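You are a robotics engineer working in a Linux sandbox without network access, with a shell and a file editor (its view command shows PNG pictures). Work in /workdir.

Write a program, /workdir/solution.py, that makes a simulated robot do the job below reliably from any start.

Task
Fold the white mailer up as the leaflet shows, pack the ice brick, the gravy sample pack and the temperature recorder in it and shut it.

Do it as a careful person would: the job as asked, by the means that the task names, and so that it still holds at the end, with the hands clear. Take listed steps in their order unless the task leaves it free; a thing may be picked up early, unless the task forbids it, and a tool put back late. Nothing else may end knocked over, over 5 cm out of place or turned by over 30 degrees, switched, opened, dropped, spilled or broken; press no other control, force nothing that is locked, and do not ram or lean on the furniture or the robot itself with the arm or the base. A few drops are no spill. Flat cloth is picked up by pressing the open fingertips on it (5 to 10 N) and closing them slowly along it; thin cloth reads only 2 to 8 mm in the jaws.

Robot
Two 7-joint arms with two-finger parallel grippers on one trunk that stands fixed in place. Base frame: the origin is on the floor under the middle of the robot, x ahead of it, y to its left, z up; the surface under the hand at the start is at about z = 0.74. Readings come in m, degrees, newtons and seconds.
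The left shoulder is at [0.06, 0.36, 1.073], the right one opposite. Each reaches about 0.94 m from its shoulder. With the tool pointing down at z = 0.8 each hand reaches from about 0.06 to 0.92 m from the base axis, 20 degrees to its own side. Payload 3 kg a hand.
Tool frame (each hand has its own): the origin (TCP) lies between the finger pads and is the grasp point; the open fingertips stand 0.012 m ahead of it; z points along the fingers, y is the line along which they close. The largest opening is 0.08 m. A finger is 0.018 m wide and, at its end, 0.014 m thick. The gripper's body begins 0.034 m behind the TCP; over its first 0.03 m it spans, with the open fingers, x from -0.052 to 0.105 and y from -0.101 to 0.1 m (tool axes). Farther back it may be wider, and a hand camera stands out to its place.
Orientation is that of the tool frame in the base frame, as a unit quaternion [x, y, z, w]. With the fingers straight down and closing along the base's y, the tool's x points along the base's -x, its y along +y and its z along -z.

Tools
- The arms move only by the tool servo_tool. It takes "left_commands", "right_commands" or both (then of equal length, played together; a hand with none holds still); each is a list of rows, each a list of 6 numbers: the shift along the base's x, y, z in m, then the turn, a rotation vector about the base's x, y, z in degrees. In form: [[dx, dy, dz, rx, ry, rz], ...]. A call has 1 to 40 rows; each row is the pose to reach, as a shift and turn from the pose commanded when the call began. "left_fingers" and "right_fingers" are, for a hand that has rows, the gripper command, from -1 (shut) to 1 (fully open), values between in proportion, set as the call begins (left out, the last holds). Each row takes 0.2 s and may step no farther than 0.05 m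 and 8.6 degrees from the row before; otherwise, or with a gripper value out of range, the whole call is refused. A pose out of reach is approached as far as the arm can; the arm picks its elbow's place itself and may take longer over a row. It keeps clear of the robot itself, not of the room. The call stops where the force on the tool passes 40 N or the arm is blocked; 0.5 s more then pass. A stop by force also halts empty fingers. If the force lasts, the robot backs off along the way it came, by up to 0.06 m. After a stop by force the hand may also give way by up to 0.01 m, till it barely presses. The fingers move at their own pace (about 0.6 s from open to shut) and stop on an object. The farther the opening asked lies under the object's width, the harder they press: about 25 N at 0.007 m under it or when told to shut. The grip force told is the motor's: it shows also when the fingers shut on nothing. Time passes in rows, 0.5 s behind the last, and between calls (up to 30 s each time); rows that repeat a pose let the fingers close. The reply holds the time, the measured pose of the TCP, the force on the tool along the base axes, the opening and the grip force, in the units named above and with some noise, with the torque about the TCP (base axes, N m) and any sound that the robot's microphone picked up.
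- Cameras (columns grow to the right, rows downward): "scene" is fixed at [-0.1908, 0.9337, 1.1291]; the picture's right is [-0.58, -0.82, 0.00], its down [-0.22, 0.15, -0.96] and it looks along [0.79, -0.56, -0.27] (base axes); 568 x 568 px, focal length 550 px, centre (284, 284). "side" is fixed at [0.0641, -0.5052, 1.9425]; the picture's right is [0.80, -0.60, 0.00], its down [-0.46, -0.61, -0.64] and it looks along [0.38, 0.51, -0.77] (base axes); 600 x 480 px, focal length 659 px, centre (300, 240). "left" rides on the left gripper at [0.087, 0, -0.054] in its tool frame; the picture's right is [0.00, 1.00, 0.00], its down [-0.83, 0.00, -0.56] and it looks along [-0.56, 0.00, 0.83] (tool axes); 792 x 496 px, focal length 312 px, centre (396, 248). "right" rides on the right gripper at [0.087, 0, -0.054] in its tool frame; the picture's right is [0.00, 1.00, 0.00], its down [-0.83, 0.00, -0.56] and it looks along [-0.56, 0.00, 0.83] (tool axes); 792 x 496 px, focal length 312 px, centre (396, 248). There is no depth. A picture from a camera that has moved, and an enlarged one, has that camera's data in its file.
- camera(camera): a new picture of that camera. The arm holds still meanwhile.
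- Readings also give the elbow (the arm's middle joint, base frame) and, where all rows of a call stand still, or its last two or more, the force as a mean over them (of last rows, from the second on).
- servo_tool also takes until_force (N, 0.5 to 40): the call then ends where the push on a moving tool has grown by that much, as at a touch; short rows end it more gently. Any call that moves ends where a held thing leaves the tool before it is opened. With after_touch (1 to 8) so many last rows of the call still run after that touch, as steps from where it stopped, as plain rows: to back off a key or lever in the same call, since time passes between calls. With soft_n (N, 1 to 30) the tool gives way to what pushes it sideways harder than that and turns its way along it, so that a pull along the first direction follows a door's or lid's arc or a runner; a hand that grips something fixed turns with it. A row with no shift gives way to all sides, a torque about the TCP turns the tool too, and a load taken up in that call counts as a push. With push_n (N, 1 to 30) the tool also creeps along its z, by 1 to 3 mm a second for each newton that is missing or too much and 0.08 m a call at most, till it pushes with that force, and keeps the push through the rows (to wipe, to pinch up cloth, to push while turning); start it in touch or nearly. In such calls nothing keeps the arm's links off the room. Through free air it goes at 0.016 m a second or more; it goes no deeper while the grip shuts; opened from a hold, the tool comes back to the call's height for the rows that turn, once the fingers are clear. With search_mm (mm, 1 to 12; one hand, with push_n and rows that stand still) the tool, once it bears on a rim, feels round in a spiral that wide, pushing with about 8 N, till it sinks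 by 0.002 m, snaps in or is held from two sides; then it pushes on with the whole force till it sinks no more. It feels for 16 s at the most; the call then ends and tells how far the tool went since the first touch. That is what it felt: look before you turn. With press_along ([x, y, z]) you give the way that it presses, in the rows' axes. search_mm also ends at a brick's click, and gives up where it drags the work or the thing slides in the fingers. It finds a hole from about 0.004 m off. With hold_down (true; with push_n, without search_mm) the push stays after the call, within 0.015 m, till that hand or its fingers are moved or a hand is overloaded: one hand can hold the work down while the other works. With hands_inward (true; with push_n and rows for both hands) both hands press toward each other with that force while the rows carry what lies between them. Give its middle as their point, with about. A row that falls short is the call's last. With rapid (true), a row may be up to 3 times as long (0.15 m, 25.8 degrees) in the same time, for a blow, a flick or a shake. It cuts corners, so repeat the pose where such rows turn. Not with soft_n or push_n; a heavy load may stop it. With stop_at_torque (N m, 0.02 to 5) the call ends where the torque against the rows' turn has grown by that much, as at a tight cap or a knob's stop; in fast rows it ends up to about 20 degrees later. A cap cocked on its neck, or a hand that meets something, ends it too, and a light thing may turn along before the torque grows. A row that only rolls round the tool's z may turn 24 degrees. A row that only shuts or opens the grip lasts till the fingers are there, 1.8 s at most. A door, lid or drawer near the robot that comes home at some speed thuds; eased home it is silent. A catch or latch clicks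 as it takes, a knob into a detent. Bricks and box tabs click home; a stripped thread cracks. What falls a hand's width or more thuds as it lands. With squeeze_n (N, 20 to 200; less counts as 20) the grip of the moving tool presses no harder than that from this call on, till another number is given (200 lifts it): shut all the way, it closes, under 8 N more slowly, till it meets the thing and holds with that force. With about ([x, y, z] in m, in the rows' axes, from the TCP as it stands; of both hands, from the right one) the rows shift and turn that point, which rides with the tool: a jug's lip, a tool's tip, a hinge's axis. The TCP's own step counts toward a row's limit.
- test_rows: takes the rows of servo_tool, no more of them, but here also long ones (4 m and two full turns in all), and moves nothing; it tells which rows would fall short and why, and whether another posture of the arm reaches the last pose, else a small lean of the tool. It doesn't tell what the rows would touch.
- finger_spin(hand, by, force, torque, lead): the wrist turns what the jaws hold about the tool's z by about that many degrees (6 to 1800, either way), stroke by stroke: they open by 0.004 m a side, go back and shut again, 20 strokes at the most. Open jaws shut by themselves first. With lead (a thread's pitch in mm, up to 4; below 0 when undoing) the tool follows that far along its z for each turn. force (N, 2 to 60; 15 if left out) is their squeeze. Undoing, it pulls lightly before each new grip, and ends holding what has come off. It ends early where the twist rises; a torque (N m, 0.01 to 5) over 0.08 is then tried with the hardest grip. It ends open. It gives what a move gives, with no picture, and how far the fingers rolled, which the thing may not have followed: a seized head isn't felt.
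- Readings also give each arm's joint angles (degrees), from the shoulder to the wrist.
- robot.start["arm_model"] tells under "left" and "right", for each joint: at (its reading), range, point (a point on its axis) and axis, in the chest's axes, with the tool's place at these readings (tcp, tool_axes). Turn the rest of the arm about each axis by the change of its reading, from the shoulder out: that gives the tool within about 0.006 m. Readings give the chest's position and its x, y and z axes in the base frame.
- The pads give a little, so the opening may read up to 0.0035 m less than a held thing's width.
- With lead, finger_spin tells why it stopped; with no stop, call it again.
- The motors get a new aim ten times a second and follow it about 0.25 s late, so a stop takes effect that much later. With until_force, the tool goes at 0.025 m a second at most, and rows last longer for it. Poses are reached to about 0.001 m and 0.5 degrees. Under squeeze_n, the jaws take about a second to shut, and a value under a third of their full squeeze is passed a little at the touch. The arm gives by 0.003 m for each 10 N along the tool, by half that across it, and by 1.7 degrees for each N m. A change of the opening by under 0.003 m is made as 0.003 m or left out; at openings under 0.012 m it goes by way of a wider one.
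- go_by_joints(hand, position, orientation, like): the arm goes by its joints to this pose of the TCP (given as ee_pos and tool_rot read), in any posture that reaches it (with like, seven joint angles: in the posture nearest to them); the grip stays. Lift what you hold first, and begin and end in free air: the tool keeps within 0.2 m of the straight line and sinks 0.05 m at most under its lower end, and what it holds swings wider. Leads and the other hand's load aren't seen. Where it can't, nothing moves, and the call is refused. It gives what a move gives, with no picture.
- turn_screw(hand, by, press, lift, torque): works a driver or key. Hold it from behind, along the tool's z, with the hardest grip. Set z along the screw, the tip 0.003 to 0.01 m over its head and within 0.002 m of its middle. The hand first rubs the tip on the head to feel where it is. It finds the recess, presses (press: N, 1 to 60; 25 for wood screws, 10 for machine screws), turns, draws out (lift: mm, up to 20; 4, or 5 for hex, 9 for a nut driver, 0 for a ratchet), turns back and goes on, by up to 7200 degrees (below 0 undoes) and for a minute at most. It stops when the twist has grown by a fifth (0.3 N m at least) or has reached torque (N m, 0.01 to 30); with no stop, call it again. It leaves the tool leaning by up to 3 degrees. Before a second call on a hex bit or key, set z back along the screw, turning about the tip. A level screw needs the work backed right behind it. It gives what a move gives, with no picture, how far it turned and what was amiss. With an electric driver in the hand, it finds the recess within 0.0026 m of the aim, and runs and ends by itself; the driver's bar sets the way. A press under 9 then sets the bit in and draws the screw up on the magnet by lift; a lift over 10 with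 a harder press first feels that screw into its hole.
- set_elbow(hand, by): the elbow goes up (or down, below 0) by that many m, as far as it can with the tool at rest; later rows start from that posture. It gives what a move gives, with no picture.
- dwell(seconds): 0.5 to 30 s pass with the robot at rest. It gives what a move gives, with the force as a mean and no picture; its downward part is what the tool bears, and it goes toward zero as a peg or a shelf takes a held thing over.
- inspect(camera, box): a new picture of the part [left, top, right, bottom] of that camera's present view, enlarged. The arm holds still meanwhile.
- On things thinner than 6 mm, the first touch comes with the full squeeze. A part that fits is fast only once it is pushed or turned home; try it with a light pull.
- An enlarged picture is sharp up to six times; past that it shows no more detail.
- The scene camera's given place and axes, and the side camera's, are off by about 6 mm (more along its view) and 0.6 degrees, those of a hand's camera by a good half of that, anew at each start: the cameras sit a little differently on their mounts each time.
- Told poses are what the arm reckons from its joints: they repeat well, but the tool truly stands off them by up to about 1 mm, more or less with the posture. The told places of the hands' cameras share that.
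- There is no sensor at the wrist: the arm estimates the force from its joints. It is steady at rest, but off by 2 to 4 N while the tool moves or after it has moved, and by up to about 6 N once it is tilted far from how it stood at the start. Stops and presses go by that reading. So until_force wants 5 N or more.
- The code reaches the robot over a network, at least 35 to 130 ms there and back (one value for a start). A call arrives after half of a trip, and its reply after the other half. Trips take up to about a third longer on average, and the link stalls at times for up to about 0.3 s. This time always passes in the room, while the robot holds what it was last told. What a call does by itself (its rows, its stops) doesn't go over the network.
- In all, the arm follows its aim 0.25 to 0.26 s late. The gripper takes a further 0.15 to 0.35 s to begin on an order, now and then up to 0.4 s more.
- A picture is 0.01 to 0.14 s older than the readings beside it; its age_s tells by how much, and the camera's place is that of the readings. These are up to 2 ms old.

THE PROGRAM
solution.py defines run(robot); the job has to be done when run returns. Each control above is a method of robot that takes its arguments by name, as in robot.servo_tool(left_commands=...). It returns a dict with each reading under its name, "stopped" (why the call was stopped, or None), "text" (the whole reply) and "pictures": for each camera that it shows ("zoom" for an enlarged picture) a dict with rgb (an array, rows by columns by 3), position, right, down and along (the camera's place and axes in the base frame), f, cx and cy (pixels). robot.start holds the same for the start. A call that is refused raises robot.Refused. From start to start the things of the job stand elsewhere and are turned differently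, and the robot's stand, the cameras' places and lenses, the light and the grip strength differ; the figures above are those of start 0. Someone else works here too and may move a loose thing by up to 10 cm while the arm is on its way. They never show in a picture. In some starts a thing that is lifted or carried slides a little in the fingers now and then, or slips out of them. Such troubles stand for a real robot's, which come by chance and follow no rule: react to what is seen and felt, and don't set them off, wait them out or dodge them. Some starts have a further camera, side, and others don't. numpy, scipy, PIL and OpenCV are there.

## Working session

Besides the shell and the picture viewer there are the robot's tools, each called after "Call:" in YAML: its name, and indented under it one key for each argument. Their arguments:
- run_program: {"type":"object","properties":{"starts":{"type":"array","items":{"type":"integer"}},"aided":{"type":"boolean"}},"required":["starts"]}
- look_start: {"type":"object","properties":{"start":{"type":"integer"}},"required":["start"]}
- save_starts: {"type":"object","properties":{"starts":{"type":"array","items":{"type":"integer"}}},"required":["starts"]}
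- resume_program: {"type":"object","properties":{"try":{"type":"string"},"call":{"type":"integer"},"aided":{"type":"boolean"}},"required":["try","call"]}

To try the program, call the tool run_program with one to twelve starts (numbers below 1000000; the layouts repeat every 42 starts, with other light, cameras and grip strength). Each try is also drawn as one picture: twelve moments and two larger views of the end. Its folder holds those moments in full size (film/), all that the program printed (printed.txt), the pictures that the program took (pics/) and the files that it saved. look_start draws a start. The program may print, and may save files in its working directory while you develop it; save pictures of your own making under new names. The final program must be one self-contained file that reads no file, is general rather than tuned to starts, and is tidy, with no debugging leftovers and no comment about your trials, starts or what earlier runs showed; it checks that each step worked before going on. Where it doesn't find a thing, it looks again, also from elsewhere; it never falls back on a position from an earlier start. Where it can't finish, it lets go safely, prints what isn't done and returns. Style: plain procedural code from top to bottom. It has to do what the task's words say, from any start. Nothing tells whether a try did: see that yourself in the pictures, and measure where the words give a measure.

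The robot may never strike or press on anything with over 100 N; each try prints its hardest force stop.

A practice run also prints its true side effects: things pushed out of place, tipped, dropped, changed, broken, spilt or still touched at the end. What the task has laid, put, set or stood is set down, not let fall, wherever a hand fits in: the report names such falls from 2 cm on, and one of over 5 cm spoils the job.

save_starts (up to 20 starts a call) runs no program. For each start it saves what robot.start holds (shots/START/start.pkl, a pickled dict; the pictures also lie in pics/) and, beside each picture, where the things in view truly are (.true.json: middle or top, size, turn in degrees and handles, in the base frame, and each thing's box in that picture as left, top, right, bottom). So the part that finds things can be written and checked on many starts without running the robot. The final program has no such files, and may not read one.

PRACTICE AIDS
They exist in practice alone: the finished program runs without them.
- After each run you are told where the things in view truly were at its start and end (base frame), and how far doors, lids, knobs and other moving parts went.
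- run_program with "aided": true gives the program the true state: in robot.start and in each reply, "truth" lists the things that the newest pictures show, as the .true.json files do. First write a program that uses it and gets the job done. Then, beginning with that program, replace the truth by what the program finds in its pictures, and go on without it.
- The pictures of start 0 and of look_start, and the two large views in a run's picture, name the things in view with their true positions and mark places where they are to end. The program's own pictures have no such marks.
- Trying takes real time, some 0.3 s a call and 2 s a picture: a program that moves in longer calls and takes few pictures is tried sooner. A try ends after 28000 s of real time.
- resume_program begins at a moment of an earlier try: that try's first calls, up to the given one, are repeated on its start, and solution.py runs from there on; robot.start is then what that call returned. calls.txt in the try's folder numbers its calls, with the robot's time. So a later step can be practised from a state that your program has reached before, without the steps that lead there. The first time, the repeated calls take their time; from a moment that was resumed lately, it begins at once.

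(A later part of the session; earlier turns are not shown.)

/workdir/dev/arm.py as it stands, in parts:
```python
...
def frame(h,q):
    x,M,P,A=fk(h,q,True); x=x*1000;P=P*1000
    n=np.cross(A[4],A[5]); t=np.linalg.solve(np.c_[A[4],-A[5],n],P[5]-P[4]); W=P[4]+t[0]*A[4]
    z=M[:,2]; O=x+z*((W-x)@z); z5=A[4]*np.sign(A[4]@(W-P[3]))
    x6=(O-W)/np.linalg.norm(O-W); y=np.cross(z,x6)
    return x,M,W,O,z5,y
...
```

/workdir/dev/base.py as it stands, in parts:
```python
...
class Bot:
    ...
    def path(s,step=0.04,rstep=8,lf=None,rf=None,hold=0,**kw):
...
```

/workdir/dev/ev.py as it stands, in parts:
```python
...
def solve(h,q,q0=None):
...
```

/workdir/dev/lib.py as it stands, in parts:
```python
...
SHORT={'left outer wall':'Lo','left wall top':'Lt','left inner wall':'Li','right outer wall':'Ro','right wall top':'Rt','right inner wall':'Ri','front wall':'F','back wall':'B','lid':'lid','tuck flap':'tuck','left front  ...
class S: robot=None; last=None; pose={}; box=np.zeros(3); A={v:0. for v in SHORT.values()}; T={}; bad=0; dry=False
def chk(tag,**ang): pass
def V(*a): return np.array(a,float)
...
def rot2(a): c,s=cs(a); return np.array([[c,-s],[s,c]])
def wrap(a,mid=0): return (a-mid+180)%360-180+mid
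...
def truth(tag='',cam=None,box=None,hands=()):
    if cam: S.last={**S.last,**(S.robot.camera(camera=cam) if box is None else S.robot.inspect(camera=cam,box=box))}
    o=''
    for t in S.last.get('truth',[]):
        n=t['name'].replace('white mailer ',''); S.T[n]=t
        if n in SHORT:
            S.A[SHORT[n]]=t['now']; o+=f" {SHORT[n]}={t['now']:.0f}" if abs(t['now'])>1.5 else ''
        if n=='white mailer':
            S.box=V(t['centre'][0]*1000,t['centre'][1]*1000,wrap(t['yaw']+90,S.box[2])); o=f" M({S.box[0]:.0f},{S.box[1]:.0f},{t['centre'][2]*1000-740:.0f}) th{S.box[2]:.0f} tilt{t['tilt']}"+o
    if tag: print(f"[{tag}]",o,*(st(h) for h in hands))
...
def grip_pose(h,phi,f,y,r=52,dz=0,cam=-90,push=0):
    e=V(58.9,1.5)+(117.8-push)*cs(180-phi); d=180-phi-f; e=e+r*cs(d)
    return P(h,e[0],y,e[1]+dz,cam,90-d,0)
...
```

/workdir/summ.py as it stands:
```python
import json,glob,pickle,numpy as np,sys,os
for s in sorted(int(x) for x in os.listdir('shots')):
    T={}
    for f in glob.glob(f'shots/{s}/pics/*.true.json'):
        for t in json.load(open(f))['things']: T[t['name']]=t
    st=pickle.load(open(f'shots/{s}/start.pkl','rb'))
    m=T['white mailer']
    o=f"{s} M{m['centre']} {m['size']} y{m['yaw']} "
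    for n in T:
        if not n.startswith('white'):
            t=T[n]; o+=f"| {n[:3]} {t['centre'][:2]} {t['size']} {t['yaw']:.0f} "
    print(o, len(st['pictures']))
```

```bash
cd /workdir; cat dev/dry.py; echo ------; cat dev/ev.py; echo -----; cat dev/arm.py; echo ----; cat dev/model.py; echo ----; cat dev/kin.py; cat runs/045_start3/log.txt; cat runs/045_start3/calls.txt | tr '\n' ';' | cut -c1-3000
```

```text
import numpy as np,sys,pickle,json,importlib.util
sys.path.insert(0,'/workdir/dev')
from kin import fk,ik
from arm import caps,segd,NAMES,frame
import model
from scipy.spatial.transform import Rotation as Rot
G=np.array([60,30,50,25,44,6,19,17,80,-83,80,-44,104,85,83,-76,-52,53,56.]); CFG={'left':(-1,-3),'right':(1,-3)}
def parts(gap):
    g=gap/2; I=np.eye(3); ry=lambda a:Rot.from_euler('y',a,degrees=True).as_matrix(); rx=lambda a:Rot.from_euler('x',a,degrees=True).as_matrix()
    P={'body':((0,0,-47),(21,101,13),I),'body2':((0,0,-83),(31,101,23),I),'aux':((-42,0,-62),(10,13,18),I),'cam':((87,0,-54),(13,13,15),ry(-34)),
       'strut':((60,0,-83),(34,5,5),ry(-35)),'wrist':((0,0,-180),(42,42,75),I)}
    for s in(1,-1):
        P[f'tip{s}']=((0,s*(g+7),3),(9,7,9),I); P[f'fin{s}']=((0,s*(g+15),-20),(10,6,16),rx(22*s))
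    return {k:(np.array(c,float),np.array(h,float),R) for k,(c,h,R) in P.items()}
def samples(P):
    o={}
    for k,(c,h,R) in P.items():
        ax=[np.linspace(-x,x,max(2,int(2*x/14)+1)) for x in h]
        o[k]=np.stack(np.meshgrid(*ax),-1).reshape(-1,3)@R.T+c
    return o
def sdf(P,pts):
    o={}
    for k,(c,h,R) in P.items():
        d=np.abs((pts-c)@R)-h; o[k]=(np.linalg.norm(np.maximum(d,0),axis=1)+np.minimum(d.max(1),0)).min()
    return o
def handhand(a,b):
    best=(1e9,'')
    for (p1,R1,g1),(p2,R2,g2) in((a,b),(b,a)):
        for k,s in samples(parts(g1)).items():
            for k2,d in sdf(parts(g2),(s@R1.T+p1-p2)@R2).items():
                if d<best[0]: best=(d,k+'/'+k2)
    return best
def cardpts(ang,box):
    R0=Rot.from_euler('z',box[2],degrees=True); T=model.frames(ang,(box[0]/1000,box[1]/1000,.74),R0); o={}
    import cv2
    for n,(_,_,_,poly) in model.PAN.items():
        if n not in CP:
            poly=np.array(poly,float); e=[a+(b-a)*t for a,b in zip(poly,np.roll(poly,1,0)) for t in np.linspace(0,1,int(np.linalg.norm(a-b)/5)+2)]
            g=[(x,y) for x in np.arange(poly[:,0].min(),poly[:,0].max(),7) for y in np.arange(poly[:,1].min(),poly[:,1].max(),7) if cv2.pointPolygonTest(poly.astype(np.float32),(x,y),False)>0]
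            CP[n]=np.c_[np.array(e+g),np.zeros(len(e)+len(g))]
        o[n]=CP[n]@T[n][0].T+T[n][1]*1000
    return o
CP={}
def handcard(hand,ang,box,lim=4):
    p,R,g=hand; P=parts(g); out=[]
    for n,pts in cardpts(ang,box).items():
        for k,d in sdf(P,(pts-p)@R).items():
            if d-1.5<lim: out.append(f'{k}/{n}:{d-1.5:.0f}')
    return out
def armarm(ql,qr):
    m=segd(caps('left',ql,G,*CFG['left']),caps('right',qr,G,*CFG['right']))-G[:8,None]-G[None,:8]
    return m.min()-5,NAMES[m.argmin()//8]+'/'+NAMES[m.argmin()%8]
REP={}
class Refused(Exception): pass
class Dry:
    Refused=Refused
    def __init__(s,n):
        s.start=pickle.load(open(f'/workdir/shots/{n}/start.pkl','rb')); st=s.start
        s.q={h:np.array(st[h+'_joint angles']) for h in CFG}; s.p={h:np.array(st[h+'_ee_pos']) for h in CFG}; s.R={h:Rot.from_quat(st[h+'_tool_rot']) for h in CFG}; s.g={h:80 for h in CFG}
        T={}
        for c in('scene','side','left','right'):
            for t in json.load(open(f'/workdir/shots/{n}/pics/000_{c}.true.json'))['things']: T[t['name']]=t
        st['truth']=[t for t in T.values() if 'now' not in t]; s.n=0
    def rep(s):
        r={'text':'time_s','stopped':None,'pictures':s.start['pictures']}
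        for h in CFG: r.update({h+'_ee_pos':s.p[h],h+'_tool_rot':s.R[h].as_quat(),h+'_contact_force':[0,0,0],h+'_finger_gap':s.g[h]/1000,h+'_joint angles':list(s.q[h]),h+'_wrist_torque':[0,0,0]})
        return r
    def camera(s,**k): return s.rep()
    inspect=dwell=camera
    def hand(s,h): return (s.p[h]*1000,s.R[h].as_matrix(),s.g[h])
    def servo_tool(s,**k):
        s.n+=1; hs=[h for h in CFG if h+'_commands' in k]; p0=dict(s.p); R0=dict(s.R); W={}
        def note(key,v,t):
            if key not in W or v<W[key][0]: W[key]=(v,t)
        for h in CFG:
            if h+'_fingers' in k: s.g[h]=(k[h+'_fingers']+1)*40
        N=len(k[hs[0]+'_commands'])
        for i in range(N):
            for h in hs:
                r=k[h+'_commands'][i]; s.p[h]=p0[h]+r[:3]; s.R[h]=Rot.from_rotvec(r[3:],degrees=True)*R0[h]
            if i%3 and i<N-1: continue
            for h in hs:
                s.q[h],e=ik(h,s.p[h],s.R[h],s.q[h],iters=30)
                if e>1e-3: note(h+' reach',-e*1000,f'row {i} {s.q[h].round()}')
                p,R,g=s.hand(h)
                for n,pts in samples(parts(g)).items():
                    z=(pts@R.T+p)[:,2].min()-740
                    if z<8 and not n.startswith('tip'): note(h+' table',z,n)
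            d,t=armarm(s.q['left'],s.q['right'])
            if d<12: note('arm',d,t+f' row {i}/{N}')
            if np.linalg.norm(s.p['left']-s.p['right'])<.27:
                d,t=handhand(s.hand('left'),s.hand('right'))
                if d<12: note('hand',d,t+f' row {i}/{N}')
        if W:
            f=sys._getframe()
            while f.f_code.co_name!='run' and not f.f_code.co_name.startswith(('step','fold_','do_')): f=f.f_back
            D=REP.setdefault(f.f_lineno,{})
            for a,b in W.items():
                if a not in D or b[0]<D[a][0]: D[a]=b
        return s.rep()
if __name__=='__main__':
    import os
    sp=importlib.util.spec_from_file_location('sol','/workdir/solution.py'); m=importlib.util.module_from_spec(sp); sp.loader.exec_module(m)
    os.chdir('/tmp'); r=Dry(int(sys.argv[1])); m.S.dry=True
    def chk(tag,**ang):
        m.S.A.update(ang)
        if tag=='q': print(armarm(r.q['left'],r.q['right']),r.q['left'].round(),r.q['right'].round(),frame('left',r.q['left'])[2].round(),frame('right',r.q['right'])[2].round(),file=sys.__stdout__); return
        for h in CFG:
            o=handcard(r.hand(h),{k:v for k,v in m.S.A.items()},m.S.box)
            if o: print('  chk',tag,h,' '.join(o),file=sys.__stdout__)
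    m.chk=chk
    m.run(r)
    src=open('/workdir/solution.py').read().split('\n')
    for l,W in REP.items(): print('!!',src[l-1].strip()[:50],{a:(round(b[0]),b[1]) for a,b in W.items()},file=sys.__stdout__)
    print('dry done',r.n,'calls',file=sys.__stdout__)
------
import sys; sys.path.insert(0,'/workdir/dev')
import numpy as np
from lib import *
from kin import fk,ik,AM
from dry import armarm,handhand,handcard
Q0={'left':np.array([-25,10,0,125,0,35,-70.]),'right':np.array([25,10,0,125,0,35,70.])}
def solve(h,q,q0=None):
    p=q[:3]/1000; R=rotation(q)
    if q0 is None:
        q0=Q0[h].copy(); v=q.copy(); v[3]=yaw_mid(h,q[:2]); v[4:]=0; v[2]=max(v[2],900)
        q0[0]=np.degrees(np.arctan2(q[1]-(360 if h=='left' else -360),q[0]-60)); q0[6]=0
        for t in (0,.35,.7): w=v+(q-v)*t; q0,e=ik(h,w[:3]/1000,rotation(w),q0,iters=15)
    j,e=ik(h,p,R,q0,iters=30); rg=np.array(AM[h]['range'])
    m=np.minimum(j-rg[:,0],rg[:,1]-j); m[3]=min(m[3],j[3]-35)
    return j,(m.min() if e<1e-3 else -50-e*1000),m.argmin()
def pair(L,R,gl=40,gr=40,hh=False):
    """L,R: lists of poses (or one); returns worst joint margins and clearance"""
    L=np.atleast_2d(L);R=np.atleast_2d(R); jl=jr=None; out=[1e9,1e9,1e9]; w=['','','']
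    for i in range(max(len(L),len(R))):
        if i<len(L): jl,ml,kl=solve('left',L[i],jl)
        if i<len(R): jr,mr,kr=solve('right',R[i],jr)
        d,t=armarm(jl,jr)
        if hh:
            a,b=L[min(i,len(L)-1)],R[min(i,len(R)-1)]
            d2,t2=handhand((a[:3],rotation(a).as_matrix(),gl),(b[:3],rotation(b).as_matrix(),gr))
            if d2<d: d,t=d2,t2
        for k,(v,s) in enumerate(((ml,f'j{kl+1}'),(mr,f'j{kr+1}'),(d,t))):
            if v<out[k]: out[k]=v; w[k]=s
    return out,w
def fmt(r): return ' '.join(f'{v:.0f}{s}' for v,s in zip(*r))
if __name__=='__main__': print(AM['left']['range'])
-----
import numpy as np,sys
sys.path.insert(0,'/workdir/dev')
from kin import fk,ik
def segd(A,B):
    # A (n,2,3), B (m,2,3) -> (n,m) distances
    p=A[:,None,0];d1=A[:,None,1]-p;q=B[None,:,0];d2=B[None,:,1]-q;r=p-q
    a=(d1*d1).sum(-1)+1e-9;e=(d2*d2).sum(-1)+1e-9;f=(d2*r).sum(-1);c=(d1*r).sum(-1);b=(d1*d2).sum(-1)
    s=np.clip((b*f-c*e)/(a*e-b*b+1e-9),0,1);t=np.clip((b*s+f)/e,0,1);s=np.clip((b*t-c)/a,0,1);t=np.clip((b*s+f)/e,0,1)
    return np.linalg.norm(r+d1*s[...,None]-d2*t[...,None],axis=-1)
def frame(h,q):
    x,M,P,A=fk(h,q,True); x=x*1000;P=P*1000
    n=np.cross(A[4],A[5]); t=np.linalg.solve(np.c_[A[4],-A[5],n],P[5]-P[4]); W=P[4]+t[0]*A[4]
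    z=M[:,2]; O=x+z*((W-x)@z); z5=A[4]*np.sign(A[4]@(W-P[3]))
    x6=(O-W)/np.linalg.norm(O-W); y=np.cross(z,x6)
    return x,M,W,O,z5,y
NAMES=['fore','bar','j6','l6','l7','pilot','handU','handL']
G0=np.array([60,30,50,45,45,25,35,22, 80,-40,80,-50,70,72,80,-75,-50,70,45.])
def caps(h,q,g=G0,sg=1,ps=1,fr=None):
    x,M,W,O,z5,y=fr or frame(h,q); z=M[:,2]; y=y*sg
    pd=M[:,0]*np.cos(np.radians(g[18]*ps))+M[:,1]*np.sin(np.radians(g[18]*ps))
    return np.array([[W-z5*310,W-z5*210],[W+y*g[8]-z5*40,W+y*g[8]*.8-z5*200],[W+y*g[9],W+y*g[10]],[W,O],[O+z*g[11],O+z*g[12]],
      [O+z*82,O+z*82+pd*g[17]],[x+z*g[15]-M[:,1]*g[13],x+z*g[15]+M[:,1]*g[13]],[x+z*g[16]-M[:,1]*g[14],x+z*g[16]+M[:,1]*g[14]]])
if __name__=='__main__':
    import pickle
    from scipy.optimize import least_squares
    D=pickle.load(open('/workdir/runs/027_start13/meet.pkl','rb'))
    D=[d for d in D if 'passed its limit' not in d['text']]; print(len(D))
    FR=[{h:frame(h,d[h+'_joint angles']) for h in('left','right')} for d in D]
    print(np.linalg.norm(FR[0]['left'][3]-FR[0]['left'][0]),np.linalg.norm(FR[0]['left'][3]-FR[0]['left'][2]))
    def res(g,cfg,full=False):
        o=[segd(caps('left',0,g,cfg[0],cfg[2],f['left']),caps('right',0,g,cfg[1],cfg[3],f['right']))-g[:8,None]-g[None,:8] for f in FR]
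        return o if full else np.r_[[m.min()-5 for m in o],(g-G0)*0.08]
    best=[]
    import itertools
    for cfg in itertools.product((1,-1),(1,-1),(1,-1,3,-3),(1,-1,3,-3)):
        if abs(cfg[2])!=abs(cfg[3]): continue
        r=least_squares(res,G0,args=(cfg,),loss='soft_l1',f_scale=3,max_nfev=12); best.append((r.cost,cfg,r.x))
    best.sort(key=lambda b:b[0])
    for b in best[:4]: print(round(b[0]),b[1],b[2].round())
    c,cfg,g=best[0]
    print([(round(m.min()),NAMES[m.argmin()//8],NAMES[m.argmin()%8]) for m in res(g,cfg,True)])
----
import numpy as np,cv2,json
from scipy.spatial.transform import Rotation as Rot
from PIL import Image
# panels in flat box coordinates (mm): parent, hinge point, hinge axis (positive = fold up/in), outline
def mir(P): return [(x,-y) for x,y in P][::-1]
def mx(P): return [(-x,y) for x,y in P][::-1]
EAR=[(62,95),(126,95),(124,125),(110,150),(66,150),(62,146)]
WING=[(131,87),(236,87),(216,147),(178,147),(155,129),(141,114),(133,100)]
PAN={'base':(None,None,None,[(-58.9,-98.3),(58.9,-98.3),(58.9,98.3),(-58.9,98.3)]),
 'F':('base',(-58.9,0),(0,1),[(-127.7,-95),(-58.9,-95),(-58.9,95),(-127.7,95)]),
 'B':('base',(58.9,0),(0,-1),[(58.9,-95),(127.9,-95),(127.9,95),(58.9,95)]),
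 'lid':('B',(127.9,0),(0,-1),[(127.9,-87),(242.7,-87),(242.7,87),(127.9,87)]),
 'tuck':('lid',(242.7,0),(0,-1),[(242.7,-83.5),(288,-83.5),(300,-78),(305,-66),(305,66),(300,78),(288,83.5),(242.7,83.5)])}
for s,k,m in (('L',1,lambda P:P),('R',-1,mir)):
    PAN[s+'o']=('base',(0,98.3*k),(k,0),m([(-60.5,98.3),(60.5,98.3),(60.5,167.3),(-60.5,167.3)]))
    PAN[s+'t']=(s+'o',(0,167.3*k),(k,0),m([(-56.5,167.3),(56.5,167.3),(56.5,173.8),(-56.5,173.8)]))
    PAN[s+'i']=(s+'t',(0,173.8*k),(k,0),m([(-56.5,173.8),(56.5,173.8),(54,242),(-54,242)]))
    PAN[s+'Be']=('B',(0,95*k),(k,0),m(EAR))
    PAN[s+'Fe']=('F',(0,95*k),(k,0),m(mx(EAR)))
    PAN[s+'w']=('lid',(0,87*k),(k,0),m(WING))
def frames(ang,C=(0,0,0),R0=None):
    T={'base':(np.eye(3) if R0 is None else R0.as_matrix(),np.array(C,float)+[0,0,0.0015])}
    for n,(par,p,a,_) in PAN.items():
        if par is None: continue
        Q=Rot.from_rotvec(np.array([*a,0.])*np.radians(ang.get(n,0))).as_matrix(); p=np.array([*p,0])/1000
        R,t=T[par]; T[n]=(R@Q,t+R@(p-Q@p))
    return T
def card(ang,C=(0,0,0),R0=None):
    T=frames(ang,C,R0)
    return {n:(np.c_[np.array(PAN[n][3])/1000,np.zeros(len(PAN[n][3]))]@T[n][0].T+T[n][1]) for n in PAN}
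def boxp(x,y,z): return np.array([(a,b,c) for a in x for b in y for c in z])/1000
def hand(gap=0):
    g=gap*500
    P={'body':np.r_[boxp((-19,19),(-96,96),(-34,)),boxp((-21,21),(-101,101),(-42,)),boxp((-31,31),(-101,101),(-92,-100)),boxp((-25,25),(-90,90),(-112,))],
       'cam':np.array([(87,0,-54)])/1000+boxp((-13,13),(-13,13),(-15,15))@Rot.from_euler('y',-34,degrees=True).as_matrix().T,
       'strut':np.r_[boxp((28,36),(-5,5),(-108,-98)),boxp((84,92),(-5,5),(-68,-58))],
       'aux':boxp((-52,-34),(-13,13),(-92,-55)),
       'wrist':np.array([(45*np.cos(a),45*np.sin(a),z) for a in np.arange(8)*np.pi/4 for z in(-112,-260)])/1000}
    for s in (1,-1):
        P[f'tip{s}']=boxp((-9,9),(s*g,s*(g+14)),(-6,12))
        P[f'fin{s}']=np.r_[boxp((-9,9),(s*(g+7),s*(g+14)),(-6,)),boxp((-10.5,10.5),(s*(g+13),s*(g+26)),(-26,-34))]
    return P
def load(f):
    c=json.load(open(f.replace('.png','.json'))); c['rgb']=np.array(Image.open(f).convert('RGB')); return c
def proj(c,P):
    d=P-np.array(c['position']); z=d@np.array(c['along'])
    return np.stack([c['cx']+c['f']*(d@np.array(c['right']))/z, c['cy']+c['f']*(d@np.array(c['down']))/z],-1)
def draw_hand(im,c,p,R,gap,col=(0,255,0)):
    for n,P in hand(gap).items():
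        uv=proj(c,R.apply(P)+p)-0.5
        cv2.polylines(im,[(cv2.convexHull(uv.astype(np.float32))*16).astype(np.int32)],True,col,1,cv2.LINE_AA,4)
def draw_card(im,c,ang,C,R0,col=(255,0,0)):
    for n,P in card(ang,C,R0).items():
        cv2.polylines(im,[((proj(c,P)-0.5)*16).astype(np.int32)],True,col,1,cv2.LINE_AA,4)
----
import numpy as np,pickle
from scipy.spatial.transform import Rotation as Rot
from scipy.optimize import least_squares
st=pickle.load(open('/workdir/shots/0/start.pkl','rb'))
AM=st['arm_model']; CH=np.array([0,0,1.073])
def rod(a,t):
    K=np.array([[0,-a[2],a[1]],[a[2],0,-a[0]],[-a[1],a[0],0]]); return np.eye(3)+np.sin(t)*K+(1-np.cos(t))*K@K
def fk(h,q,full=False):
    m=AM[h]; R=np.eye(3); t=np.zeros(3); P=[];A=[]
    for i in range(7):
        a=np.array(m['axis'][i]); a=a/np.linalg.norm(a); p=np.array(m['point'][i])
        P.append(R@p+t+CH); A.append(R@a)
        Q=rod(a,np.radians(q[i]-m['at'][i])); t=t+R@(p-Q@p); R=R@Q
    out=(R@np.array(m['tcp'])+t+CH, R@np.array(m['tool_axes']).T)
    return out+(np.array(P),np.array(A)) if full else out
def ik(h,p,R,q0=None,margin=3,iters=150):
    m=AM[h]; rg=np.array(m['range']); q=np.array(m['at'] if q0 is None else q0,float)
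    Rm=R.as_matrix()
    for it in range(iters):
        x,M,P,A=fk(h,q,True)
        e=np.r_[p-x,0.3*Rot.from_matrix(Rm@M.T).as_rotvec()]
        if np.linalg.norm(e)<2e-4: break
        J=np.r_[np.cross(A,x-P).T,0.3*A.T]
        free=np.ones(7,bool)
        for _ in range(3):
            Jf=J*free
            dq=np.degrees(Jf.T@np.linalg.solve(Jf@Jf.T+1e-4*np.eye(6),e))
            hit=((q+dq<rg[:,0]+margin)|(q+dq>rg[:,1]-margin))&free&((q<=rg[:,0]+margin+1e-6)|(q>=rg[:,1]-margin-1e-6))
            if not hit.any(): break
            free&=~hit
        dq*=min(1,10/np.abs(dq).max())
        q=np.clip(q+dq,rg[:,0]+margin,rg[:,1]-margin)
    return q,np.linalg.norm(e)
if __name__=='__main__':
    print(fk('left',[-12.9, 24.0, -5.1, 148.0, 13.9, 8.6, -121.5]),fk('right',[37.7, 52.5, 17.4, 90.0, -20.9, 40.8, -25.4]))
    DOWN=Rot.from_quat([0,1,0,0])
    for h in('left','right'):
      for p in ([0.5,0.1,0.76],[0.5,0.25,0.76],[0.5,-0.05,0.76]):
        q,e=ik(h,np.array(p),DOWN); print(h,p,q.round(),round(e,4))
[begin]  M(541,143,1) th64 tilt0
[zoom]  M(541,143,1) th64 tilt0
[ push]  M(541,143,1) th64 tilt0 r box[-136.1   -0.3   13.6] e[-2.  -4.1  0.8] F[-3.4 -9.1  6.1] g40.0
[ s1]  M(542,143,1) th64 tilt0 F=21 r box[-131.6    0.2   38.9] e[-2.5 -6.  -2. ] F[ -6.7 -14.    1.5] g40.0
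[ rest]  M(542,143,1) th64 tilt0 F=5
[ top]  M(541,143,1) th64 tilt0 F=108 r box[-56.9  -0.9  59. ] e[-0.7 -1.5  0.4] F[-1.2 -2.6  0.4] g39.8
[ rest]  M(541,143,1) th64 tilt0 F=62
[pinch]  M(539,142,2) th64 tilt0 F=65 r box[-79.5 -61.   48.8] e[-0.5 -0.2  0.2] F[-0.9  2.3  0.7] g2.8
[zoom]  M(499,5,2) th72 tilt0 F=84
r box[-63.5 -61.   53.5] e[-0.1 -0.3  0.2] F[0.5 0.3 0.2] g2.5
[30]  M(500,10,38) th72 tilt23 lid=11 F=84 B=13 l box[210.8  34.5  17. ] e[ 0.  -0.1  0. ] F[ 1.3  0.7 26.2] g60.0 r box[-37.5 -61.  110.4] e[-0.9 -4.   0.5] F[-1.2 -7.1  0.7] g2.8
[60]  M(508,33,53) th72 tilt60 F=47 B=60 l box[186.6  35.1  17. ] e[0. 0. 0.] F[ 1.   3.5 28.4] g60.0 r box[-12.9 -60.9 154.2] e[ 0.4 -3.1  1.8] F[ 3.6 -4.3  4.4] g2.8
[85]  M(519,68,61) th72 tilt97 F=7 B=97 l box[149.9  34.7  17. ] e[0. 0. 0.] F[ 0.9  3.4 28.6] g60.0 r box[ 21.2 -61.3 169.7] e[ 0.2 -2.3  1.6] F[ 3.9 -2.7  2.6] g2.8
  text: ['right hand OOR: row 7 (row 7: the arm would meet the other arm; short by 0.006 m and 1.0 degrees)']
  joints [12.8, 28.9, 3.1, 133.3, 36.2, 22.2, -126.6] [12.6, 66.5, 60.1, 60.8, -56.6, 91.9, -98.4]
[110]  M(528,94,68) th72 tilt124 lid=15 F=-19 B=109 l box[122.3  35.3  17. ] e[-0.1 -0.1  0. ] F[-1.2  1.8 29.9] g60.0 r box[ 46.2 -60.9 167.9] e[0. 0. 0.] F[ 4.  -3.3 -0.9] g2.8
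[zoom]  M(527,94,68) th72 tilt124 lid=15 F=-19 B=109
[zoom]  M(527,94,68) th72 tilt124 lid=15 F=-19 B=109
  text: ['right hand OOR: row 1 (row 1: the arm would meet the other arm; short by 0.012 m and 1.0 degrees)']
  joints [12.8, 28.9, 3.1, 133.3, 36.2, 22.2, -126.6] [12.6, 66.5, 60.1, 60.8, -56.5, 91.9, -98.4]
[back]  M(527,94,68) th72 tilt124 lid=15 F=-19 B=109 l box[122.6  34.4  17. ] e[-0.1 -0.1  0. ] F[-1.5  2.4 29.2] g60.0 r box[ 46.5 -61.8 167.8] e[0. 0. 0.] F[ 4.4 -3.  -0.6] g2.8
  stopped: stopped in row 3 (right hand): the force on the tool passed its limit at 40 of 10 l box[118.9  41.4  71.7] e[  44.4 -230.1 -168.3] F[-1.7 -1.3  2. ] g60.0 r box[ 49.  -61.2 175.2] e[0.3 2.6 7.4] F[-2.7  1.7  3.2] g2.5
[down]  M(528,95,2) th72 tilt0 F=84 lid=-2 B=30 r box[-63.8 -61.4  53.8] e[2.2 0.2 0.5] F[-0.5  0.9  1.7] g2.5
[zoom]  M(529,96,9) th72 tilt7 lid=-2 B=37 F=30
  stopped: stopped in row 15 (right hand): the force on the tool passed its limit at 4 of 15 l box[161.  -10.9  55.6] e[19.4 56.9  4.6] F[-0.8 -1.7  0.5] g0.0 r box[  -3.1 -206.4   17.6] e[ 3.8 -6.1  0.8] F[2.9 0.4 0.5] g80.0
[80]  M(535,-24,2) th85 tilt1 lid=-2 B=16 r box[  69.7 -182.5   17.2] e[-1.4  0.2 -0.4] F[-0.6  2.3  0.7] g80.0 l box[203.6 -11.7  56.5] e[-0.3  4.2 -0.5] F[-1.5 -1.7 -0.3] g0.0
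[100]  M(538,-151,13) th93 tilt11 lid=-2 B=27 r box[ 170.5 -194.5   17.2] e[-1.   0.1 -0.4] F[-0.6  1.3 -1.7] g80.0 l box[194.6 -22.8  59.3] e[-0.1  4.3 -0.5] F[-2.2 -0.4 -0.1] g0.0
  text: ['left hand OOR: row 14 (row 14: the arm would meet the other arm; short by 0.009 m and 1.0 degrees)']
  joints [-3.6, 47.3, 42.4, 118.8, 15.9, 6.7, -80.7] [8.7, 85.3, 54.6, 41.3, -51.0, 75.9, -121.3]
1 3.2 s servo_tool;2 3.3 s inspect;3 7.9 s servo_tool;4 9.4 s servo_tool;5 11.6 s servo_tool;6 13.3 s servo_tool;7 18.3 s servo_tool;8 19.9 s servo_tool;9 22.2 s servo_tool;10 26.0 s servo_tool;11 27.9 s servo_tool;12 31.1 s servo_tool;13 36.3 s servo_tool;14 38.8 s servo_tool;15 45.4 s dwell;16 47.1 s servo_tool;17 48.0 s servo_tool;18 50.4 s servo_tool;19 53.1 s servo_tool;20 54.4 s servo_tool;21 57.3 s servo_tool;22 59.1 s servo_tool;23 61.2 s servo_tool;24 63.0 s servo_tool;25 65.1 s servo_tool;26 66.3 s servo_tool;27 66.3 s inspect;28 70.9 s servo_tool;29 72.5 s servo_tool;30 74.6 s servo_tool;31 76.4 s servo_tool;32 78.5 s servo_tool;33 80.9 s servo_tool;34 83.5 s servo_tool;35 86.1 s servo_tool;36 94.7 s dwell;37 94.8 s inspect;38 94.8 s inspect;39 95.6 s servo_tool;40 98.0 s servo_tool;41 100.0 s servo_tool;42 103.7 s servo_tool;43 105.3 s servo_tool;44 107.0 s servo_tool;45 108.4 s servo_tool;46 108.5 s inspect;47 112.4 s servo_tool;48 114.0 s servo_tool;49 116.1 s servo_tool;50 118.1 s servo_tool;51 121.6 s servo_tool;52 124.9 s servo_tool;53 129.7 s servo_tool;54 133.1 s servo_tool;
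```

```bash
cd /workdir; python3 summ.py; ls runs/045_start3 runs/045_start3/pics; ls pics start0/pics
```

```text
0 M[0.456, 0.249, 0.741] [0.196, 0.118, 0.003] y-90.0 | ice [0.724, -0.153] [0.109, 0.052, 0.017] 23 | gra [0.674, -0.015] [0.085, 0.052, 0.017] -146 | tem [0.45, -0.114] [0.072, 0.036, 0.016] -122  4
1 M[0.435, 0.2, 0.741] [0.196, 0.118, 0.003] y-102.0 | ice [0.402, -0.209] [0.109, 0.052, 0.017] -109 | gra [0.566, -0.284] [0.085, 0.052, 0.017] 21 | tem [0.577, -0.107] [0.072, 0.036, 0.016] -46  4
2 M[0.548, 0.176, 0.741] [0.196, 0.118, 0.003] y-122.0 | ice [0.575, -0.138] [0.109, 0.052, 0.017] 76 | gra [0.445, -0.204] [0.085, 0.052, 0.017] 70 | tem [0.67, -0.254] [0.072, 0.036, 0.016] -46  4
3 M[0.541, 0.143, 0.741] [0.196, 0.118, 0.003] y-26.0 | ice [0.419, -0.265] [0.109, 0.052, 0.017] 35 | gra [0.68, -0.27] [0.085, 0.052, 0.017] -150 | tem [0.562, -0.197] [0.072, 0.036, 0.016] 64  4
4 M[0.382, 0.284, 0.741] [0.196, 0.118, 0.003] y-72.0 | ice [0.665, -0.132] [0.109, 0.052, 0.017] 112 | gra [0.471, -0.058] [0.085, 0.052, 0.017] 14 | tem [0.328, -0.091] [0.072, 0.036, 0.016] 66  4
5 M[0.47, 0.168, 0.741] [0.196, 0.118, 0.003] y-79.0 | ice [0.391, -0.245] [0.109, 0.052, 0.017] 51 | gra [0.512, -0.143] [0.085, 0.052, 0.017] 165 | tem [0.649, -0.168] [0.072, 0.036, 0.016] 138  4
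6 M[0.548, 0.261, 0.741] [0.196, 0.118, 0.003] y-130.0 | ice [0.489, -0.002] [0.109, 0.052, 0.017] 37 | gra [0.466, -0.153] [0.085, 0.052, 0.017] 33 | tem [0.707, -0.08] [0.072, 0.036, 0.016] 12  4
7 M[0.543, 0.179, 0.741] [0.196, 0.118, 0.003] y172.0 | ice [0.464, -0.238] [0.109, 0.052, 0.017] -20 | gra [0.641, -0.199] [0.085, 0.052, 0.017] 37 | tem [0.754, -0.03] [0.072, 0.036, 0.016] -61  4
8 M[0.508, 0.188, 0.741] [0.196, 0.118, 0.003] y-62.0 | ice [0.442, -0.203] [0.109, 0.052, 0.017] -98 | gra [0.568, -0.113] [0.085, 0.052, 0.017] 99 | tem [0.416, -0.053] [0.072, 0.036, 0.016] 66  4
9 M[0.588, 0.178, 0.741] [0.196, 0.118, 0.003] y-137.0 | ice [0.463, -0.301] [0.109, 0.052, 0.017] -46 | gra [0.546, -0.176] [0.085, 0.052, 0.017] 0 | tem [0.638, -0.132] [0.072, 0.036, 0.016] -98  4
10 M[0.626, 0.175, 0.741] [0.196, 0.118, 0.003] y-52.0 | ice [0.56, -0.026] [0.109, 0.052, 0.017] 167 | gra [0.547, -0.136] [0.085, 0.052, 0.017] 18 | tem [0.837, -0.057] [0.072, 0.036, 0.016] 33  4
11 M[0.537, 0.253, 0.741] [0.196, 0.118, 0.003] y-96.0 | ice [0.465, -0.156] [0.109, 0.052, 0.017] -47 | gra [0.397, 0.034] [0.085, 0.052, 0.017] 104 | tem [0.639, -0.116] [0.072, 0.036, 0.016] -93  4
12 M[0.608, 0.291, 0.741] [0.196, 0.118, 0.003] y-19.0 | ice [0.527, -0.123] [0.109, 0.052, 0.017] 42 | gra [0.632, 0.064] [0.085, 0.052, 0.017] 117 | tem [0.743, 0.052] [0.072, 0.036, 0.016] 27  4
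13 M[0.509, 0.205, 0.741] [0.196, 0.118, 0.003] y-91.0 | ice [0.441, -0.219] [0.109, 0.052, 0.017] 154 | gra [0.604, -0.243] [0.085, 0.052, 0.017] 106 | tem [0.697, -0.028] [0.072, 0.036, 0.016] -155  4
14 M[0.574, 0.244, 0.741] [0.196, 0.118, 0.003] y19.0 | ice [0.367, -0.027] [0.109, 0.052, 0.017] -167 | gra [0.491, 0.004] [0.085, 0.052, 0.017] 164 | tem [0.655, 0.025] [0.072, 0.036, 0.016] 20  4
15 M[0.535, 0.204, 0.741] [0.196, 0.118, 0.003] y-102.0 | ice [0.819, -0.145] [0.109, 0.052, 0.017] -64 | gra [0.634, -0.209] [0.085, 0.052, 0.017] -178 | tem [0.493, -0.128] [0.072, 0.036, 0.016] -150  4
16 M[0.473, 0.165, 0.741] [0.196, 0.118, 0.003] y-113.0 | ice [0.36, -0.176] [0.109, 0.052, 0.017] -118 | gra [0.526, -0.186] [0.085, 0.052, 0.017] 18 | tem [0.501, -0.056] [0.072, 0.036, 0.016] 27  4
17 M[0.561, 0.145, 0.741] [0.196, 0.118, 0.003] y-100.0 | ice [0.391, -0.159] [0.109, 0.052, 0.017] 107 | gra [0.539, -0.188] [0.085, 0.052, 0.017] 69 | tem [0.7, -0.154] [0.072, 0.036, 0.016] -15  4
18 M[0.48, 0.222, 0.741] [0.196, 0.118, 0.003] y-74.0 | ice [0.464, -0.1] [0.109, 0.052, 0.017] -51 | gra [0.716, -0.084] [0.085, 0.052, 0.017] 43 | tem [0.583, -0.294] [0.072, 0.036, 0.016] 127  4
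19 M[0.529, 0.244, 0.741] [0.196, 0.118, 0.003] y-113.0 | ice [0.462, -0.179] [0.109, 0.052, 0.017] -150 | gra [0.595, -0.152] [0.085, 0.052, 0.017] -38 | tem [0.778, -0.071] [0.072, 0.036, 0.016] -161  4
runs/045_start3:
calls.txt
film
film.png
log.txt
pics
printed.txt
solution.py

runs/045_start3/pics:
000_left.json
000_left.png
000_right.json
000_right.png
000_scene.json
000_scene.png
000_side.json
000_side.png
002_zoom.json
002_zoom.png
037_zoom.json
037_zoom.png
051_zoom.json
051_zoom.png
052_zoom.json
052_zoom.png
062_zoom.json
062_zoom.png
pics:
a.png
all_left.png
b.png
leaf.png

start0/pics:
000_left.json
000_left.png
000_right.json
000_right.png
000_scene.json
000_scene.png
000_side.json
000_side.png
```

View /workdir/pics/leaf.png

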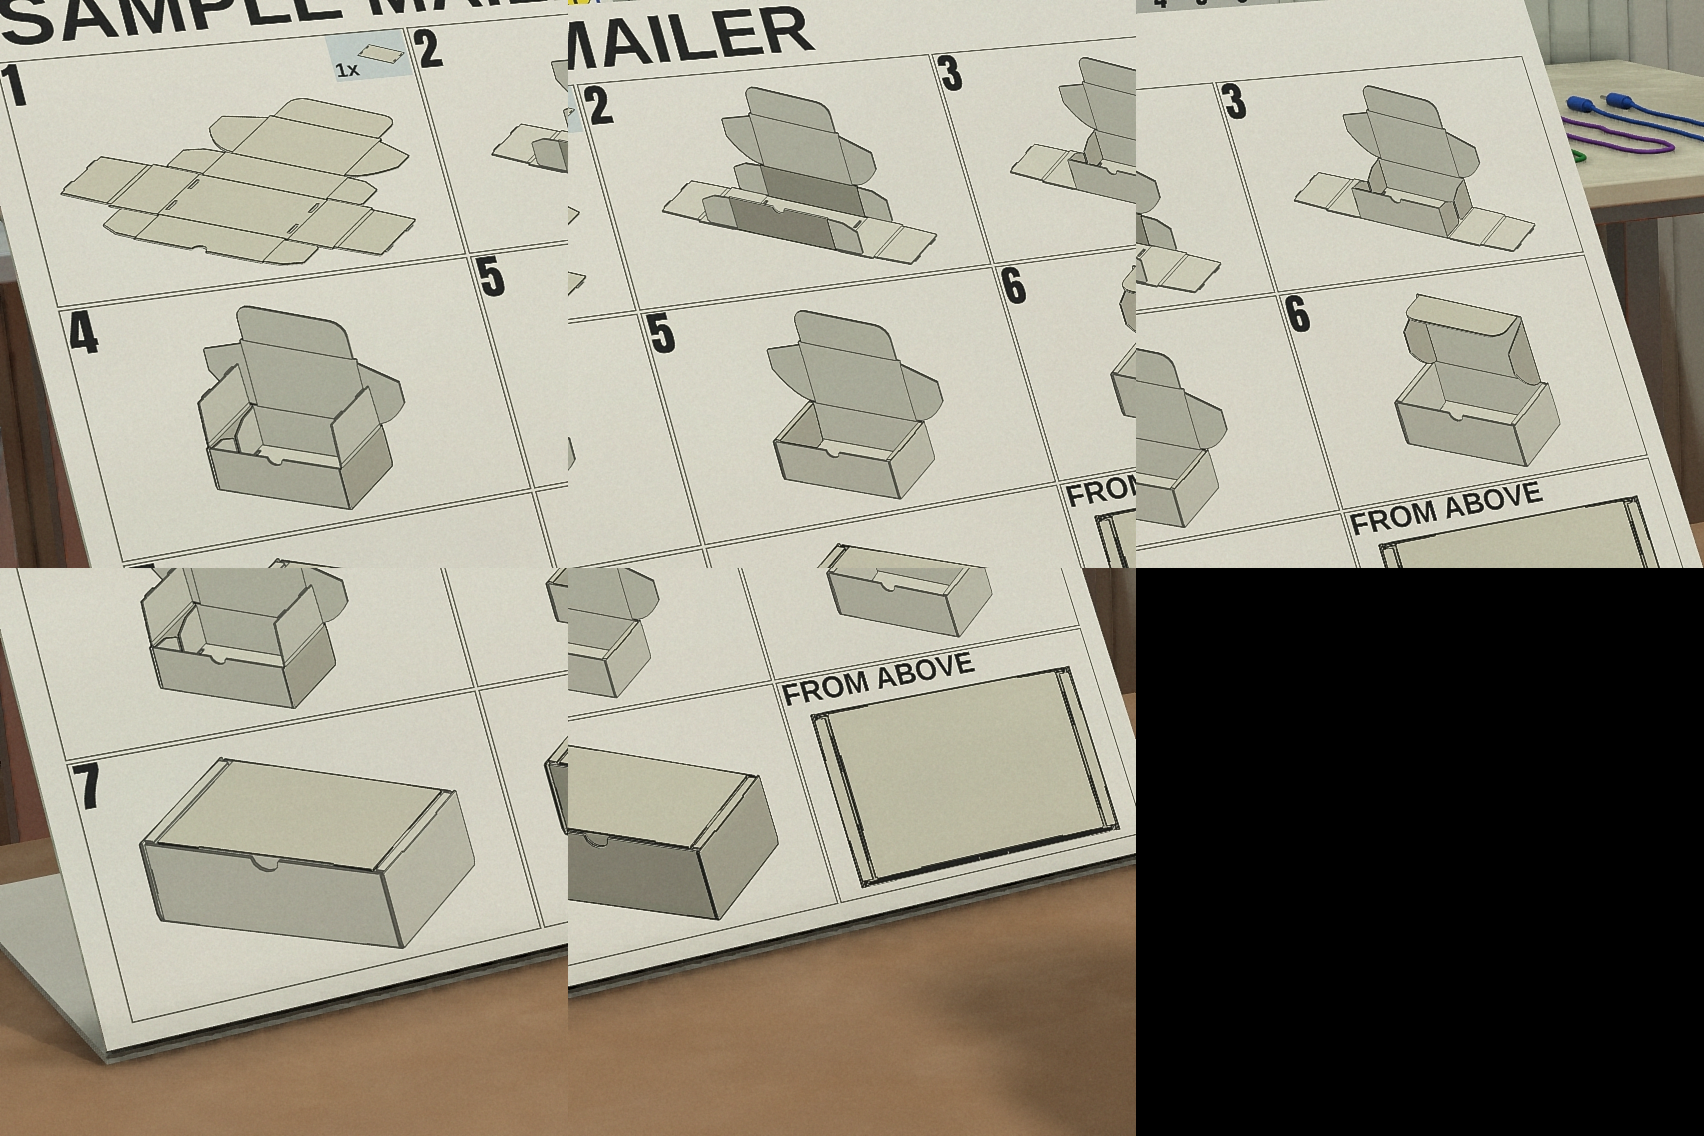

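View /workdir/runs/045_start3/pics/037_zoom.png

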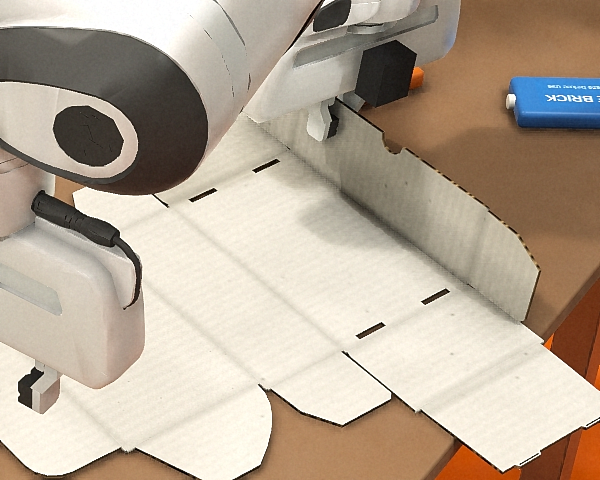

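```bash
cd /workdir
cat > /tmp/s1.py <<'EOF'
import sys; sys.path.insert(0,'/workdir/dev')
from ev import *
from arm import frame
PF=np.array([(0,85),(0,110),(30,110),(50,105),(70,95),(85,80),(100,55),(115,30),(130,12),(145,-3),(155,-8)],float)
for th in (60,90,120,150):
  for x,y in ((500,0),(560,0),(560,-80),(560,80),(620,80)):
    S.box=V(x,y,th); j=None; o=[]; zmin=1e9
    for p,f in PF:
        q=grip_pose('left',p,f,30,55,cam=90); j,m,k=solve('left',q,j); o.append(f'{m:.0f}j{k+1}')
        fr=frame('left',j); zmin=min(zmin,fr[2][2]-740)
    print(th,x,y,' '.join(o),'wristz',round(zmin),j.round())
EOF
python3 /tmp/s1.py
```

```text
60 500 0 51j4 45j4 44j2 34j2 28j2 29j2 36j2 43j2 43j2 41j2 36j2 wristz 218 [-50.  63.  58. 110.  -1.  59. -27.]
60 560 0 60j4 56j4 43j2 34j2 28j2 29j2 35j2 41j2 41j2 39j2 33j2 wristz 219 [-41.  66.  54.  95.   1.  67. -28.]
60 560 -80 55j2 51j2 36j2 27j2 21j2 22j2 29j2 36j2 36j2 34j2 29j2 wristz 210 [-36.  70.  58.  94.  -2.  61. -21.]
60 560 80 48j4 47j4 50j2 41j2 35j2 35j2 42j2 47j2 46j2 43j2 37j2 wristz 227 [-44.  62.  48.  93.   5.  73. -34.]
60 620 80 59j4 58j2 47j2 39j2 33j2 32j2 37j2 42j2 41j2 37j2 31j2 wristz 226 [-34.  68.  43.  73.   7.  82. -34.]
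90 500 0 58j7 41j6 28j6 22j2 9j2 10j2 22j2 22j4 22j4 23j4 25j4 wristz 174 [-81.  72.  63. 149. -30.  20.   4.]
90 560 0 59j2 47j6 36j6 21j2 10j2 11j2 24j2 33j4 33j4 33j4 28j2 wristz 186 [-73.  71.  64. 139. -17.  23.  -3.]
90 560 -80 50j2 52j6 33j6 19j2 6j2 7j2 21j2 33j2 35j2 33j2 25j2 wristz 171 [-62.  74.  63. 137. -26.  14.   8.]
90 560 80 57j4 45j6 37j4 25j2 17j2 18j2 29j2 32j4 33j4 34j4 34j2 wristz 202 [-81.  65.  64. 137.  -8.  32. -14.]
90 620 80 60j2 52j6 41j2 28j2 20j2 22j2 32j2 42j2 43j2 42j2 36j2 wristz 211 [-70.  63.  62. 126.   2.  36. -19.]
120 500 0 36j7 34j6 -78j6 -107j6 -96j2 -90j2 -95j6 -84j6 -81j4 -85j4 -83j4 wristz 189 [-75.  74.  58. 171.  -0. -30. -12.]
120 560 0 40j7 40j6 -53j6 -83j6 -76j2 -72j2 -75j6 -64j6 -61j6 -64j6 -66j6 wristz 189 [-68.  70.  60. 165.  -5. -30.  -1.]
120 560 -80 35j7 35j7 3j6 -95j6 -98j2 -98j2 -100j6 -82j6 -80j6 -86j6 -97j6 wristz 172 [-55.  71.  64. 159.   3. -30.   2.]
120 560 80 46j7 36j6 3j6 -61j6 4j6 7j6 6j6 7j4 6j4 5j4 6j4 wristz 179 [-85.  67.  60. 168.  -6. -21.  -8.]
120 620 80 51j7 42j6 12j6 5j6 6j6 8j6 10j6 14j6 16j6 15j6 15j6 wristz 137 [-75.  63.  52. 156. -41. -18.  29.]
150 500 0 15j7 3j7 -86j6 -141j6 -162j6 -161j6 -141j6 -113j6 -111j6 -121j6 -141j6 wristz 130 [140.  42. -45. 166.  56. -30. 116.]
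150 560 0 19j7 10j7 -77j6 -141j6 -172j6 -174j6 -150j6 -118j6 -116j6 -128j6 -154j6 wristz 148 [125.  38. -51. 163.  36. -30. 116.]
150 560 -80 13j7 3j7 3j7 -109j6 -137j6 -140j6 -120j6 -92j6 -90j6 -101j6 -123j6 wristz 129 [121.  45. -45. 151.  40. -30. 116.]
150 560 80 26j7 22j7 -99j6 -169j6 -207j6 -208j6 -176j6 -139j6 -138j4 -153j4 -183j4 wristz 185 [127.  31. -61. 171.  26. -30. 116.]
150 620 80 29j7 28j7 -82j6 -157j6 -205j6 -192j6 -178j6 -132j6 -130j6 -145j6 -180j6 wristz 193 [-41.  16.  63. 167.   0. -30.  73.]
```

```bash
cd /workdir; sed -i 's/for th in (60,90,120,150)/for th in (30,45,60,75)/; s/((500,0),(560,0),(560,-80),(560,80),(620,80))/((480,40),(480,140),(540,140),(540,60))/' /tmp/s1.py; python3 /tmp/s1.py
python3 - <<'EOF'
import re
s=open('/workdir/dev/lib.py').read()
s=s.replace("class S: robot=None;","class S: frozen=False; robot=None;")
s=s.replace("""            S.box=V(t['centre'][0]*1000,t['centre'][1]*1000,wrap(t['yaw']+90,S.box[2])); o=f" M({S.box[0]:.0f},{S.box[1]:.0f},{t['centre'][2]*1000-740:.0f}) th{S.box[2]:.0f} tilt{t['tilt']}"+o""",
"""            b=V(t['centre'][0]*1000,t['centre'][1]*1000,wrap(t['yaw']+90,S.box[2])); d=rot2(-S.box[2])@(b-S.box)[:2]
            if S.frozen: o=f" d({d[0]:.0f},{d[1]:.0f},{t['centre'][2]*1000-740:.0f}) th{b[2]:.0f} tilt{t['tilt']}"+o
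            else: S.box=b; o=f" M({b[0]:.0f},{b[1]:.0f},{t['centre'][2]*1000-740:.0f}) th{b[2]:.0f} tilt{t['tilt']}"+o""")
open('/workdir/dev/lib.py','w').write(s)
EOF
```

```text
30 480 40 34j4 41j4 53j2 44j2 36j2 34j2 39j2 42j2 40j2 36j2 27j4 wristz 234 [-16.  71.  41.  62.  -1. 100. -43.]
30 480 140 23j4 32j4 52j4 50j2 41j2 39j2 43j2 46j2 44j2 39j2 28j4 wristz 242 [-22.  69.  37.  63.  -2. 104. -50.]
30 540 140 32j4 42j4 56j2 45j2 34j2 27j4 26j4 28j4 21j4 3j4 -71j4 wristz 241 [ -8.  88.  32.  18.  -0. 123. -51.]
30 540 60 40j4 49j4 50j2 40j2 30j2 25j4 25j4 26j4 19j4 -2j4 -73j4 wristz 234 [ -7.  82.  36.  33.  -0. 113. -45.]
45 480 40 38j4 39j4 48j4 43j2 37j2 37j2 42j2 47j2 46j2 43j2 37j2 wristz 230 [-36.  62.  48.  92.   1.  79. -37.]
45 480 140 26j4 30j4 43j4 50j2 43j2 42j2 47j2 51j2 50j2 46j2 39j2 wristz 237 [-41.  60.  44.  89.   1.  86. -44.]
45 540 140 34j4 40j4 56j4 48j2 40j2 38j2 42j2 46j2 44j2 40j2 32j2 wristz 237 [-30.  67.  37.  67.   4.  96. -45.]
45 540 60 44j4 47j4 50j2 42j2 35j2 34j2 39j2 43j2 41j2 37j2 30j2 wristz 230 [-27.  69.  43.  70.   2.  90. -38.]
60 480 40 42j4 37j4 39j4 37j2 31j2 32j2 39j2 46j2 46j2 44j2 38j2 wristz 221 [-56.  61.  58. 114.  -1.  61. -29.]
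60 480 140 29j4 28j4 35j4 42j4 40j2 40j2 46j2 52j2 51j2 48j2 43j2 wristz 231 [-60.  56.  53. 110.   0.  70. -38.]
60 540 140 38j4 38j4 47j4 47j2 41j2 41j2 47j2 51j2 50j2 47j2 41j2 wristz 233 [-48.  58.  45.  95.   6.  76. -39.]
60 540 60 48j4 45j4 48j2 40j2 34j2 34j2 41j2 46j2 46j2 43j2 37j2 wristz 225 [-47.  62.  52.  99.   3.  69. -32.]
75 480 40 46j4 37j4 32j4 27j2 20j2 21j2 30j2 33j4 34j4 36j4 34j2 wristz 205 [-75.  65.  65. 134. -11.  42. -18.]
75 480 140 33j4 27j4 27j4 30j4 30j2 31j2 36j4 35j4 37j4 40j4 40j2 wristz 219 [-81.  59.  62. 130.  -5.  54. -28.]
75 540 140 42j4 37j4 38j4 40j2 35j2 36j2 43j2 47j4 49j4 48j2 43j2 wristz 226 [-68.  56.  56. 118.   4.  58. -32.]
75 540 60 52j4 44j4 41j4 32j2 25j2 26j2 35j2 43j2 44j2 42j2 37j2 wristz 215 [-66.  62.  61. 122.  -1.  49. -24.]
```

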